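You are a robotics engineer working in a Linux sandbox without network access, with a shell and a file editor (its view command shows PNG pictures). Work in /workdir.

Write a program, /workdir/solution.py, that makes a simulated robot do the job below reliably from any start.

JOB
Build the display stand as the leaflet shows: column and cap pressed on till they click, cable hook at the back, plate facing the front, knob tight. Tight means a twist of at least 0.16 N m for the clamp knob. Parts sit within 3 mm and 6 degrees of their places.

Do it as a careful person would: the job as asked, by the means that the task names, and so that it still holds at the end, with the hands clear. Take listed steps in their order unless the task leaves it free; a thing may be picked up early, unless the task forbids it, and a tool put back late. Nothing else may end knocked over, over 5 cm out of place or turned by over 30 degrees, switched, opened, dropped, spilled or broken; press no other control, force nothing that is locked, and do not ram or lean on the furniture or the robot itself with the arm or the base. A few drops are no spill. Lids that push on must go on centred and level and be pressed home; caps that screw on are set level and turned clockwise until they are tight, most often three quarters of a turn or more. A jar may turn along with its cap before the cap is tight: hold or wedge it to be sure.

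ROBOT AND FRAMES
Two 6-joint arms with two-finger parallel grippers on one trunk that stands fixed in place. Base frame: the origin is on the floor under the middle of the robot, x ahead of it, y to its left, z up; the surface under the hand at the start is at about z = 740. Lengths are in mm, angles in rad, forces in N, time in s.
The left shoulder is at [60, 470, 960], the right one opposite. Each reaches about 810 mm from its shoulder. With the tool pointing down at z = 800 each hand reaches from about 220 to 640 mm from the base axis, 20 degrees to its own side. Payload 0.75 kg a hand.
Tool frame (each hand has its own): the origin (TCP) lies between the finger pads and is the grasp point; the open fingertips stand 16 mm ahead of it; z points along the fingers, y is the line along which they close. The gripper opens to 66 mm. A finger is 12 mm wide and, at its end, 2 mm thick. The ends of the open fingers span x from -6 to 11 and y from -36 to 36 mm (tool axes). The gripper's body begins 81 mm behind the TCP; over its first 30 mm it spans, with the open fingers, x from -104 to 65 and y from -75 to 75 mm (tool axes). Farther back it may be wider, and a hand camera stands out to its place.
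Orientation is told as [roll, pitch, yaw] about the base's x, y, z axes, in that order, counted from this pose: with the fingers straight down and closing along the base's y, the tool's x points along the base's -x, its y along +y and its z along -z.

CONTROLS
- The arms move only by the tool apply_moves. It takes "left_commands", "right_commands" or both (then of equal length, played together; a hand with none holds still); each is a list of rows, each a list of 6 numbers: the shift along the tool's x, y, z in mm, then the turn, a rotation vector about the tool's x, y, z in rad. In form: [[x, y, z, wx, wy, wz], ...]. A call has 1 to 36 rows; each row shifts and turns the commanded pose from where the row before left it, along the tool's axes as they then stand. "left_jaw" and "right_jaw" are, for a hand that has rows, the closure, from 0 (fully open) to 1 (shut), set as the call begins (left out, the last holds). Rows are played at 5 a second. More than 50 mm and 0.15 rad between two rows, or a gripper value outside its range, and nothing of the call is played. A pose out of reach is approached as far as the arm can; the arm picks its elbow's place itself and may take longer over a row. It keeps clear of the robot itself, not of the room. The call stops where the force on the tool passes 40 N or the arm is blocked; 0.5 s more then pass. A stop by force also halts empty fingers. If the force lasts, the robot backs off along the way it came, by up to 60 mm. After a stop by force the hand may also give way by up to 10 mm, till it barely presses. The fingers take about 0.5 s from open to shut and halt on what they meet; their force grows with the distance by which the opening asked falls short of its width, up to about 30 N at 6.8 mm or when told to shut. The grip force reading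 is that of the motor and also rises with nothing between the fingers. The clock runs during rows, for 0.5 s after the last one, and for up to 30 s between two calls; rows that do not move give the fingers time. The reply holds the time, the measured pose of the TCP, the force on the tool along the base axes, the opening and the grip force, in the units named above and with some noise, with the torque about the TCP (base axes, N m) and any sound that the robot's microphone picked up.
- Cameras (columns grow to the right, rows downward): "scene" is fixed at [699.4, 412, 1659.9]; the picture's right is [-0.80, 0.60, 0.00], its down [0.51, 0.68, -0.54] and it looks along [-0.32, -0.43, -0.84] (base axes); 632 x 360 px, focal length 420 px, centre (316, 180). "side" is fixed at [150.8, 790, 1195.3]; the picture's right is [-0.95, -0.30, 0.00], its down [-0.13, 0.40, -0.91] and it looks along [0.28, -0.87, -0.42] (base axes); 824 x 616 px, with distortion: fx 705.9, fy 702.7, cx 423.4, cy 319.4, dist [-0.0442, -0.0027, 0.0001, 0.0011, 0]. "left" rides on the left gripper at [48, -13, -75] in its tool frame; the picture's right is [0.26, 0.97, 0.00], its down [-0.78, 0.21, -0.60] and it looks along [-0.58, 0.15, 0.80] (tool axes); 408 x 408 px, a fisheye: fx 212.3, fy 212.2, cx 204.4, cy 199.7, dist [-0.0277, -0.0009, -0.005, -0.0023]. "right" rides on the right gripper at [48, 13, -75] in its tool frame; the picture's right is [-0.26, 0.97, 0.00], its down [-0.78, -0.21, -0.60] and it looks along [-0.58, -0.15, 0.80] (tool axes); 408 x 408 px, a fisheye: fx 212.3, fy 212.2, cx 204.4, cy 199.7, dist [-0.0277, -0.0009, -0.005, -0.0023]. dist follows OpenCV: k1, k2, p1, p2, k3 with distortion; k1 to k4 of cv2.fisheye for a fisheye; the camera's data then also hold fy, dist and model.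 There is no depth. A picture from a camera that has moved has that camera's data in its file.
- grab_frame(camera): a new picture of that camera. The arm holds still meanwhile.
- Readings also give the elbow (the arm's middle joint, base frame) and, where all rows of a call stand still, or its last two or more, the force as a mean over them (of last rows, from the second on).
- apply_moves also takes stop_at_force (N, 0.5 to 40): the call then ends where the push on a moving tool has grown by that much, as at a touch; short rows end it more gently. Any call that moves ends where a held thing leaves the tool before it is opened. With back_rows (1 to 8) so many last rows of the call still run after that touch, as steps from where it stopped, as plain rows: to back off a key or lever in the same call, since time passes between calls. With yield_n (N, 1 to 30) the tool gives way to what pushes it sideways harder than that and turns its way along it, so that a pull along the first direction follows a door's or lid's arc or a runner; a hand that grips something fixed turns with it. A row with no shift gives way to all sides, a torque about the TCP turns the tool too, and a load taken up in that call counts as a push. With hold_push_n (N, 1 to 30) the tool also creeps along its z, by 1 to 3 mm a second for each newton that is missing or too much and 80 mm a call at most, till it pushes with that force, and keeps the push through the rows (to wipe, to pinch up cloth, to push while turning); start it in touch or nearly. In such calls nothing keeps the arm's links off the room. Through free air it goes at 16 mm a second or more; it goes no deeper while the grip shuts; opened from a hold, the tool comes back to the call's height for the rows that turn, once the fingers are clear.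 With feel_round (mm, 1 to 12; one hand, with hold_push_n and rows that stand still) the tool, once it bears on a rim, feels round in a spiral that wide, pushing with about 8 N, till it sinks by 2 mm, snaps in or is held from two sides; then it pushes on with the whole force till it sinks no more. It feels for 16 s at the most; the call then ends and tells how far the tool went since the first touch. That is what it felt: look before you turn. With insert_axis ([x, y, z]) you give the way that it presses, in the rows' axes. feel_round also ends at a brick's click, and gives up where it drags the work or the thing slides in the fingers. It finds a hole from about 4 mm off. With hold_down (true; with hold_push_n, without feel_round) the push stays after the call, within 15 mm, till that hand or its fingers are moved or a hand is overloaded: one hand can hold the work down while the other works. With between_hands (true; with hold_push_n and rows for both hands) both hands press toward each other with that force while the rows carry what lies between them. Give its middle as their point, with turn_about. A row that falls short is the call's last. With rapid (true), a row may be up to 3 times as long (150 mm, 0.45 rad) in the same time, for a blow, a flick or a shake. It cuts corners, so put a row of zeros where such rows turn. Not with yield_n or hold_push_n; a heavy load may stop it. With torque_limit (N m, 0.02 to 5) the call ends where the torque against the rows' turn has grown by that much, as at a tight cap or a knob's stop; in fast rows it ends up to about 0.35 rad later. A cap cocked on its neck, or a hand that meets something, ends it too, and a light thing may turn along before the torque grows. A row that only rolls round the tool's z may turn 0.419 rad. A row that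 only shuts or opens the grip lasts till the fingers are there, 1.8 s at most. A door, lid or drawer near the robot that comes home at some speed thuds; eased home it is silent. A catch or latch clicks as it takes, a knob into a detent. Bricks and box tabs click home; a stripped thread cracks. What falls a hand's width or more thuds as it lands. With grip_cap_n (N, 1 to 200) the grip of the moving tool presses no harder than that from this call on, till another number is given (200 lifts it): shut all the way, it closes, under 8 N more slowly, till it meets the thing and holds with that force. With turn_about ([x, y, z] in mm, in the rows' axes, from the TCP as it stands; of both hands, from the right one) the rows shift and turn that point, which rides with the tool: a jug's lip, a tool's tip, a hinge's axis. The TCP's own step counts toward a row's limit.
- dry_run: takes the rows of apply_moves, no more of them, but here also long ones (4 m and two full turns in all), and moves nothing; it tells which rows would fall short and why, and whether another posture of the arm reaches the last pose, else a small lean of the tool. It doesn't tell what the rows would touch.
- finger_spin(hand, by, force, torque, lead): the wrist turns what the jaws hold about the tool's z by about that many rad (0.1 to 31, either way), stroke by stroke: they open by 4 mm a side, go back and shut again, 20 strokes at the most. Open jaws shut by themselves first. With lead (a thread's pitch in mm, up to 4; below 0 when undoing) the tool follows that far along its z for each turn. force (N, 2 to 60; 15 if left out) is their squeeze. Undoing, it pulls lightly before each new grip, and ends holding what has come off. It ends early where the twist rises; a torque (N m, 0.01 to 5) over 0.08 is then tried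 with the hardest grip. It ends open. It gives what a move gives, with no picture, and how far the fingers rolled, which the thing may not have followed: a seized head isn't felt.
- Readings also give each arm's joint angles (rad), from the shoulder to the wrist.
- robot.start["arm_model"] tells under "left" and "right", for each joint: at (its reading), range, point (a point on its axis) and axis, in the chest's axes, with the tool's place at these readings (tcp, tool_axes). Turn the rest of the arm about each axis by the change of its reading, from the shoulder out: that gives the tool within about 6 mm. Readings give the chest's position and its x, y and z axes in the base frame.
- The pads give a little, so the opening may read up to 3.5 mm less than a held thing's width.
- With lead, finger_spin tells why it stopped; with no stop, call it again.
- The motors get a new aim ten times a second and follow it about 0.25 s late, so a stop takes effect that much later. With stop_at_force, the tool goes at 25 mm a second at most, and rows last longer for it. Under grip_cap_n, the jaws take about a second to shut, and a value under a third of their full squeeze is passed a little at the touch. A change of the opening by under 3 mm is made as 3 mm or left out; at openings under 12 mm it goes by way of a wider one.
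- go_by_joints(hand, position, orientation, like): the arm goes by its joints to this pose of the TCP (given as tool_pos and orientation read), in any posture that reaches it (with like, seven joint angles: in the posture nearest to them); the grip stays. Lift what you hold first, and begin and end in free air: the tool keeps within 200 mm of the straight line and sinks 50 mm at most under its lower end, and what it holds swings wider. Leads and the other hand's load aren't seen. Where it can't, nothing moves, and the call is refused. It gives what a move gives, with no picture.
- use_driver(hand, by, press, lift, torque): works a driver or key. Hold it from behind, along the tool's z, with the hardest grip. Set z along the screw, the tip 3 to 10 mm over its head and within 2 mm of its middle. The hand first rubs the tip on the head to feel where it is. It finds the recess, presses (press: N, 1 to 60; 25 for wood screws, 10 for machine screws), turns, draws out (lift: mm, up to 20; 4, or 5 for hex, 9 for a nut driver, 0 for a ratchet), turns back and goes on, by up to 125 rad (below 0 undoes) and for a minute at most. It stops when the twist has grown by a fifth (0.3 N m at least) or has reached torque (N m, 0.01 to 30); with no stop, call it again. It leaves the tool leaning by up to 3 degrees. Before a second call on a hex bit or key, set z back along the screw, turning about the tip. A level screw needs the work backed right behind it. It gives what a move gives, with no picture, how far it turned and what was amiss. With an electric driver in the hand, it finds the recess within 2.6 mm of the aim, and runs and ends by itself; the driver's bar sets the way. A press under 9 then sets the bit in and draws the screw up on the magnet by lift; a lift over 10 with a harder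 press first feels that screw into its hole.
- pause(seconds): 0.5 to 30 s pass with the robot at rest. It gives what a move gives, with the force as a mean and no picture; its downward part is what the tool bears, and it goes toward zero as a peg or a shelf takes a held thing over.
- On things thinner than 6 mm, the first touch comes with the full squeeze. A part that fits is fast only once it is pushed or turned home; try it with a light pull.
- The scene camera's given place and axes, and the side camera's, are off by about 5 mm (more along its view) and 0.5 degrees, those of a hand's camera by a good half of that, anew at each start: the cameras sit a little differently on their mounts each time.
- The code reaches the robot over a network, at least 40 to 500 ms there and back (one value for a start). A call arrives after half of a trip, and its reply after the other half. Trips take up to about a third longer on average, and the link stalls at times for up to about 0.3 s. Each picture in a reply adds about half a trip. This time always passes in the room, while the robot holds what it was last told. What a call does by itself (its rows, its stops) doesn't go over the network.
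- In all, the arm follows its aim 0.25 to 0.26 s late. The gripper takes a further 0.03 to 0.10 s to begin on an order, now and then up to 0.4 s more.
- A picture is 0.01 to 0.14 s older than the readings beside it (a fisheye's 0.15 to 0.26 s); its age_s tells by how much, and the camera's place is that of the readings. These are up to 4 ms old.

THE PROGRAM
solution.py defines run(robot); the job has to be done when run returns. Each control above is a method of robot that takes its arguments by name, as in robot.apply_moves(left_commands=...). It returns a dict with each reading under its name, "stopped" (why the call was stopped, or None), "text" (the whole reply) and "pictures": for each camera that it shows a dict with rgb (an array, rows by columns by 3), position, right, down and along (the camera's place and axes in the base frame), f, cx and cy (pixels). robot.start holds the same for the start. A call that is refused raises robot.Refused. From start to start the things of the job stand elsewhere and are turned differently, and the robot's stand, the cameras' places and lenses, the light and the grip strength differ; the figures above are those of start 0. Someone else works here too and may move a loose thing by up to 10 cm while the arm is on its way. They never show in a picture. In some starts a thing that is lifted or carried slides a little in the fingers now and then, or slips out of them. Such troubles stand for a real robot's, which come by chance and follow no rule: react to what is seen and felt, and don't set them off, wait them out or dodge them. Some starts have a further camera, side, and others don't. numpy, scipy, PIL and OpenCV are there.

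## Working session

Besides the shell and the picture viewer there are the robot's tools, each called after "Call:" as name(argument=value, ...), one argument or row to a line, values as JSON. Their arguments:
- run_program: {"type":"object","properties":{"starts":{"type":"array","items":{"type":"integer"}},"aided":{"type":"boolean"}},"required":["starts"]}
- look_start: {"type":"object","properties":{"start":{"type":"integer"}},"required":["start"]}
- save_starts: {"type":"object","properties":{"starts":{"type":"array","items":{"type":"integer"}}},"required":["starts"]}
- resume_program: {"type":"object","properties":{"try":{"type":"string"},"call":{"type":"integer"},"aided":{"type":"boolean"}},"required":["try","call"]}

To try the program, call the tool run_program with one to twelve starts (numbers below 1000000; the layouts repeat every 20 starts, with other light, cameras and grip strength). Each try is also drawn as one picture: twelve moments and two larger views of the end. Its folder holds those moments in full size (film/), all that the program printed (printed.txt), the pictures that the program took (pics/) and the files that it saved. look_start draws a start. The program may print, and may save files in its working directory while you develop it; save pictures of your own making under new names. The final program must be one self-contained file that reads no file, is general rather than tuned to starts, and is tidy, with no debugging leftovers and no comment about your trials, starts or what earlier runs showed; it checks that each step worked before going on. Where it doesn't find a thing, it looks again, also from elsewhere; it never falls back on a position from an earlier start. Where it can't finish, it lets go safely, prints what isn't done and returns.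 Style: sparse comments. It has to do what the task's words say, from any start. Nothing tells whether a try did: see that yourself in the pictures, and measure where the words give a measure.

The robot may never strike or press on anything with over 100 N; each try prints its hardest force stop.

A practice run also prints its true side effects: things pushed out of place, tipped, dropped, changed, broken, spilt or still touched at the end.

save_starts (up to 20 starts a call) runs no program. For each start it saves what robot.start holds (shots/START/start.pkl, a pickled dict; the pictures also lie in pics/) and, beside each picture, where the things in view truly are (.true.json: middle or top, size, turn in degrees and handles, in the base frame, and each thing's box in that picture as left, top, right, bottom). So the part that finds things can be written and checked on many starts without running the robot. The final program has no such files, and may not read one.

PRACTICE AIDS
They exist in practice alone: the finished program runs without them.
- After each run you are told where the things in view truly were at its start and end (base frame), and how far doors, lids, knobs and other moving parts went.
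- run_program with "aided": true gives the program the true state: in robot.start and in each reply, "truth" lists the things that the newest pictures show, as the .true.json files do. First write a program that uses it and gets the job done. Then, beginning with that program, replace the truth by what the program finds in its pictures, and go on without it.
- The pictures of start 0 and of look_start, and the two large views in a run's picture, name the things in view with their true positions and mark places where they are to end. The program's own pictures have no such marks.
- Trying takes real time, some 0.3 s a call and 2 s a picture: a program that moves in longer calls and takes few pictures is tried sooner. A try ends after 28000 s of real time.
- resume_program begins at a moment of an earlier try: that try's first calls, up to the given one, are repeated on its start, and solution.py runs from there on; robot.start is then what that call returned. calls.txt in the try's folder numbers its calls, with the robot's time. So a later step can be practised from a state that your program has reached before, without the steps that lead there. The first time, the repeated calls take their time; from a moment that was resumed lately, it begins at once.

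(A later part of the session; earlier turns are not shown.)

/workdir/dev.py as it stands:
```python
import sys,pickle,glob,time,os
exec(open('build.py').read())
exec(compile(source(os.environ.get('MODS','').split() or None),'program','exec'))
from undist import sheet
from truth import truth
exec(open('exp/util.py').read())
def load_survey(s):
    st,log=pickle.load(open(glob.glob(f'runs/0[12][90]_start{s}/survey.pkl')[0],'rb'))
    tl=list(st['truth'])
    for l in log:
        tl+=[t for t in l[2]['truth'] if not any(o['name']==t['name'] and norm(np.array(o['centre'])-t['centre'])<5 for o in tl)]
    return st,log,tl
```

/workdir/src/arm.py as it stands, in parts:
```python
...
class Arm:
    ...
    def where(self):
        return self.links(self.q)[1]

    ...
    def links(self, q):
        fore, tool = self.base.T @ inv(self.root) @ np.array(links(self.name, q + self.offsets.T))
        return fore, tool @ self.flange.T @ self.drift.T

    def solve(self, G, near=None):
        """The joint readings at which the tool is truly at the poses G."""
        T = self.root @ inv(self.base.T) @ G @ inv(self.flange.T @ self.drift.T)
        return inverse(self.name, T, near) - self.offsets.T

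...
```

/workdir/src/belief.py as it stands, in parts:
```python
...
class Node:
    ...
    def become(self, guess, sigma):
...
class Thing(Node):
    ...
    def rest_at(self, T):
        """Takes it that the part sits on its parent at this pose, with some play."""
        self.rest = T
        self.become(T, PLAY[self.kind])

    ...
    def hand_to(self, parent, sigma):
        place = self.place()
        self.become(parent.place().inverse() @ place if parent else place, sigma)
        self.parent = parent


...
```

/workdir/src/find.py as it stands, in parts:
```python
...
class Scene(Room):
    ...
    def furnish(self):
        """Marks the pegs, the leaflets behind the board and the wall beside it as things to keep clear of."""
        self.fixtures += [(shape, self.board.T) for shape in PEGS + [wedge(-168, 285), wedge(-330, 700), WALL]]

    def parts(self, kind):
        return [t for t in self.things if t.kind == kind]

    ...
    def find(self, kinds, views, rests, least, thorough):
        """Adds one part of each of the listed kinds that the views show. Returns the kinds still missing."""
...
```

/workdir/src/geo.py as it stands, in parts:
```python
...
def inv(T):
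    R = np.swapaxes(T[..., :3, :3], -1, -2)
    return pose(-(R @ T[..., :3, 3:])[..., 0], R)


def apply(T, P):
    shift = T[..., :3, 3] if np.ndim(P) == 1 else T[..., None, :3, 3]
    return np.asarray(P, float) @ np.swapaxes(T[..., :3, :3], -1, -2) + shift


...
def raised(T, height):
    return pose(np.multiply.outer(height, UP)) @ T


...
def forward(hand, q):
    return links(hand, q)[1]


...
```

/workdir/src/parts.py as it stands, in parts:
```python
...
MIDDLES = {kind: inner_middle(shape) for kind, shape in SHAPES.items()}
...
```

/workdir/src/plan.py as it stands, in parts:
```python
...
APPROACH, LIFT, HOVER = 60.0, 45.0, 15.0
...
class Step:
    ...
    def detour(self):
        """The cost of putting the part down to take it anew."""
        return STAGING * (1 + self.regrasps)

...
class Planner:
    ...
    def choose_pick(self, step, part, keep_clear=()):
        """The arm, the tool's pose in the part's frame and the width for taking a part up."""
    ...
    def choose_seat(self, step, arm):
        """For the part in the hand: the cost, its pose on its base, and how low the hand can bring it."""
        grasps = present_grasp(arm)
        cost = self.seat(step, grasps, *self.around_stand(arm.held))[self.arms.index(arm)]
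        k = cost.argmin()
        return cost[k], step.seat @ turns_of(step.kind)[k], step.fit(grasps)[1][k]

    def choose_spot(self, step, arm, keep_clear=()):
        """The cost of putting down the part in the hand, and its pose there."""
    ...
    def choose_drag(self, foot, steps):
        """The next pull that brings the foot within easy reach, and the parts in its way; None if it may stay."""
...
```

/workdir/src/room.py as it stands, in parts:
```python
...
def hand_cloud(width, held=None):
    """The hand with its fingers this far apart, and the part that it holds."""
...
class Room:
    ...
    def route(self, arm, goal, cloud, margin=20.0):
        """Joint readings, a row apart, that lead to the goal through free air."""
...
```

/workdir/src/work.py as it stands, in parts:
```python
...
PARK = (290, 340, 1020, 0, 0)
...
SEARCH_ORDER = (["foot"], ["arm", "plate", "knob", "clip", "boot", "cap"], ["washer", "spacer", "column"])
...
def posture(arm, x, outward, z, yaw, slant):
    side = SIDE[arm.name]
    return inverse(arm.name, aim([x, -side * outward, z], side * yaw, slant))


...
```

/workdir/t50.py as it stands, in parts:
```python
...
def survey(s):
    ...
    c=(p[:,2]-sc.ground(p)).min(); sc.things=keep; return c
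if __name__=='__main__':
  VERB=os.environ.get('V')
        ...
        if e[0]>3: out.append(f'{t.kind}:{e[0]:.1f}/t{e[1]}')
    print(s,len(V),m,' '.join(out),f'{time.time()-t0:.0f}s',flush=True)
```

```bash
cd /workdir && cat > t64.py <<'E'
"""Offline rehearsal of the carries: how near to the table's edge do the routes take a held part?"""
src=open('t50.py').read().split("if __name__")[0]; exec(src)
def setq(arm,q):
    arm.reading=forward(arm.name,q); arm.angles=np.array(q,float)
def rehearse(s):
    job,V,TT=survey(s); sc=job.scene; pl=job.planner
    groups=[list(g)+['spacer']*('spacer' in g) for g in SEARCH_ORDER]
    for options in ((usual_rests,1.25,False),(usual_rests,1.0,False),(all_rests,1.0,True)):
        groups=[sc.find(g,V,*options) for g in groups if g]
        if not any(groups): break
    sc.furnish(); rec=[]
    for a in job.arms: setq(a,posture(a,*PARK))
    foot=job.part('foot')
    for _ in range(4):
        plan=pl.choose_drag(foot,job.steps)
        if not plan or plan[3]: break
        foot.become(plan[2][-1],np.zeros(6))
    def carry(arm,G,what):
        t0=time.time(); path=sc.route(arm,arm.solve(G),hand_cloud(arm.width,arm.held)); path=np.vstack([arm.q,path])
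        p=apply(inv(sc.board.T)@arm.links(path)[1]@arm.held.T,MIDDLES[arm.held.kind])
        rec.append((what,arm.held.kind,p,time.time()-t0)); setq(arm,path[-1])
    for step in job.steps:
        try:
            for _ in range(3):
                part=[p for p in sc.parts(step.kind) if not p.parent][0]
                arm,tool,width=pl.choose_pick(step,part); pl.tried=[]
                setq(arm.partner,posture(arm.partner,*PARK))
                setq(arm,arm.solve(part.where()@tool)); part.hand_to(arm,np.zeros(6)); arm.held=part; arm.width=width-1.5
                setq(arm,arm.solve(raised(arm.where(),LIFT),arm.q))
                cost,seat,low=pl.choose_seat(step,arm)
                if cost>step.detour()+0.5:
                    other,spot=pl.choose_spot(step,arm)
                    if spot is not None and other+step.detour()<=cost:
                        step.regrasps+=1; carry(arm,raised(spot,LIFT)@inv(part.T),'put')
                        part.parent=None; part.become(spot,np.zeros(6)); arm.held=None; continue
                base=job.part(step.base)
                carry(arm,base.where()@raised(seat,step.entry+HOVER)@inv(part.T),'on'); break
        except (Trouble,IndexError) as e:
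            print(s,step.kind,'trouble',e)
        for a in job.arms: a.held=None
        part.parent=job.part(step.base) if sc.parts(step.base) else None; part.rest_at(step.rest); step.part=part
    return rec
if __name__=='__main__':
    for s in map(int,sys.argv[2:]):
        t0=time.time(); rec=rehearse(s); pickle.dump(rec,open(f'/tmp/carry_{sys.argv[1]}_{s}.pkl','wb'))
        print(s,' '.join(f'{k}{"*"*(w=="put")}:{p[0,0]:.0f}/{p[:,0].max():.0f}/{p[-1,0]:.0f}' for w,k,p,t in rec),f'{time.time()-t0:.0f}s',flush=True)
E
(timeout 560 python3 t64.py a 30 20 21 22 23 24 25 26 27 28 > /tmp/a1.txt 2>&1 &) ; timeout 560 python3 t64.py a 29 31 32 33 34 35 36 37 38 39 > /tmp/a2.txt 2>&1; cat /tmp/a1.txt /tmp/a2.txt
```

```text
30 column:-95/7/7 boot:-22/29/7 clip*:18/20/20 clip:20/122/5 spacer:101/101/7 spacer:57/57/7 arm:57/96/37 washer:-91/76/76 plate:-53/105/105 cap:121/121/7 knob:-10/104/77 33s
20 column:-95/36/36 boot:-90/75/36 clip:23/47/36 spacer:139/139/36 spacer:29/78/36 arm:49/73/40 washer:-91/45/45 plate:-53/57/45 cap:89/89/36 knob:8/45/45 26s
21 column:-95/127/88 boot:-129/88/88 clip:31/101/89 spacer:47/90/88 spacer:162/162/88 arm:107/127/73 washer:-91/111/54 plate:-53/72/43 cap:100/102/88 knob:1/73/54 36s
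22 column:-107/-46/-50 boot:-90/2/-50 clip*:157/157/-40 clip:-40/-28/-52 spacer:54/54/-50 spacer:153/153/-50 arm:62/67/-23 washer:-91/78/13 plate:-53/38/38 cap:57/57/-50 knob:-10/13/13 41s
23 column:-72/110/82 boot:-94/99/82 clip:20/129/82 spacer:14/86/82 spacer:158/158/81 arm:64/123/73 washer:-91/119/61 plate:-53/86/57 cap:113/199/82 knob:-2/130/61 32s
24 column:-95/126/84 boot:-104/85/85 clip:18/98/84 spacer:16/93/84 spacer:137/137/84 arm:110/135/78 washer:-90/126/70 plate:-53/97/69 cap:100/147/84 knob:-10/88/70 28s
25 column*:-107/111/100 column:100/111/15 boot:143/148/16 clip*:153/153/100 clip:100/100/17 spacer:17/36/15 spacer:107/107/15 arm:88/88/-13 washer:-91/-50/-50 plate*:-53/-0/-0 plate:-0/20/-76 cap:92/92/15 knob*:-10/100/100 knob*:100/100/100 knob*:100/100/100 60s
26 column:-95/31/31 boot:-90/39/31 clip*:-2/-0/-0 clip:-0/71/31 spacer:108/108/31 spacer:86/94/31 arm:116/116/41 washer:-91/57/55 plate:-53/63/61 cap:90/124/31 knob:-15/100/55 35s
27 boot trouble neither hand can get at the boot
27 column:-95/-19/-19 clip*:21/100/100 clip:100/100/-21 spacer:164/164/-20 spacer:22/22/-19 arm:114/114/8 washer:-91/44/44 plate:-53/84/70 cap:93/122/-19 knob:-22/93/44 29s
28 column:-99/29/-5 boot:-90/-5/-5 clip*:18/20/20 clip:20/51/-7 spacer:119/119/-5 spacer:23/39/-5 arm:164/164/27 washer:-91/86/67 plate:-53/99/99 cap:115/156/-5 knob:-10/101/67 31s
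29 column:-95/102/102 boot:38/125/103 clip*:-118/-100/-100 clip:-100/132/104 spacer:35/102/102 spacer:0/102/102 arm:72/103/70 washer:-90/43/30 plate:-53/32/-2 cap:100/106/102 knob:-10/44/30 32s
31 column:-95/55/-1 boot:-82/12/-1 clip*:18/94/60 clip:60/112/-3 spacer:95/95/-1 spacer:120/120/-1 arm:140/140/30 washer:-90/121/69 plate:-56/106/99 cap:106/106/-1 knob:-9/122/69 32s
32 column:-95/150/133 boot:-83/134/134 clip:23/135/135 spacer:138/180/133 spacer:2/157/134 arm:97/143/102 washer:-90/99/61 plate:-53/58/30 cap:108/161/133 knob:-10/80/61 39s
33 clip trouble no free way for the right arm
33 column:-95/144/144 boot:-115/161/144 clip*:2/100/100 spacer:1/167/144 spacer:75/170/144 arm:94/172/114 washer:-91/75/75 plate*:-53/-20/-20 plate:-20/68/47 cap:116/181/144 knob:-10/76/75 29s
34 column*:-133/20/20 column:20/20/-56 boot*:-85/40/40 boot:40/40/-56 clip*:140/140/20 clip:20/47/-58 spacer*:96/96/40 spacer:40/40/-56 spacer*:-2/40/40 spacer:40/40/-56 arm:88/88/-24 washer:-91/58/17 plate*:-53/80/80 plate*:80/100/100 plate*:100/100/100 cap*:97/100/100 cap*:100/174/-20 cap:-20/-8/-56 knob*:-10/80/80 knob*:80/80/80 knob*:80/80/80 78s
35 column:-95/57/3 boot:-112/11/4 clip*:-21/154/100 clip:100/100/1 spacer:127/127/3 spacer:32/32/3 arm:102/102/35 washer:-90/100/75 plate:-53/147/106 cap:100/100/4 knob:7/115/75 37s
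36 column:-95/131/91 boot:-90/92/92 clip*:18/100/100 clip:100/174/92 spacer:161/161/91 spacer:49/109/91 arm:82/140/71 washer:-90/64/44 plate:-53/59/27 cap:101/109/91 knob:-26/82/44 35s
37 column:-105/77/54 boot:-124/62/53 clip*:149/153/80 clip:80/85/55 spacer:68/76/53 spacer:136/136/53 arm:91/103/32 washer:-90/31/4 plate:-53/2/-21 cap:86/89/54 knob:-10/39/4 33s
38 column*:-111/100/100 column:100/100/3 boot:139/139/3 clip*:27/135/100 clip:100/111/1 spacer:19/25/4 spacer:155/155/3 arm:135/135/35 washer:-90/103/75 plate:-53/106/106 cap:101/101/4 knob:-10/75/75 38s
39 boot trouble neither hand can get at the boot
39 column:-96/28/28 clip*:5/111/100 clip:100/169/25 spacer:-17/62/27 spacer:126/126/27 arm:107/107/57 washer:-91/95/95 plate:-53/124/124 cap:100/100/27 knob:-10/135/95 37s
```

```bash
cd /workdir && cmp solution.py old/solution_1600.py && cmp solution.py runs/038_start250/solution.py && cmp solution.py runs/037_start222/solution.py && echo "unchanged, same as tested"; pgrep -fa t64.py
```

```text
unchanged, same as tested
```

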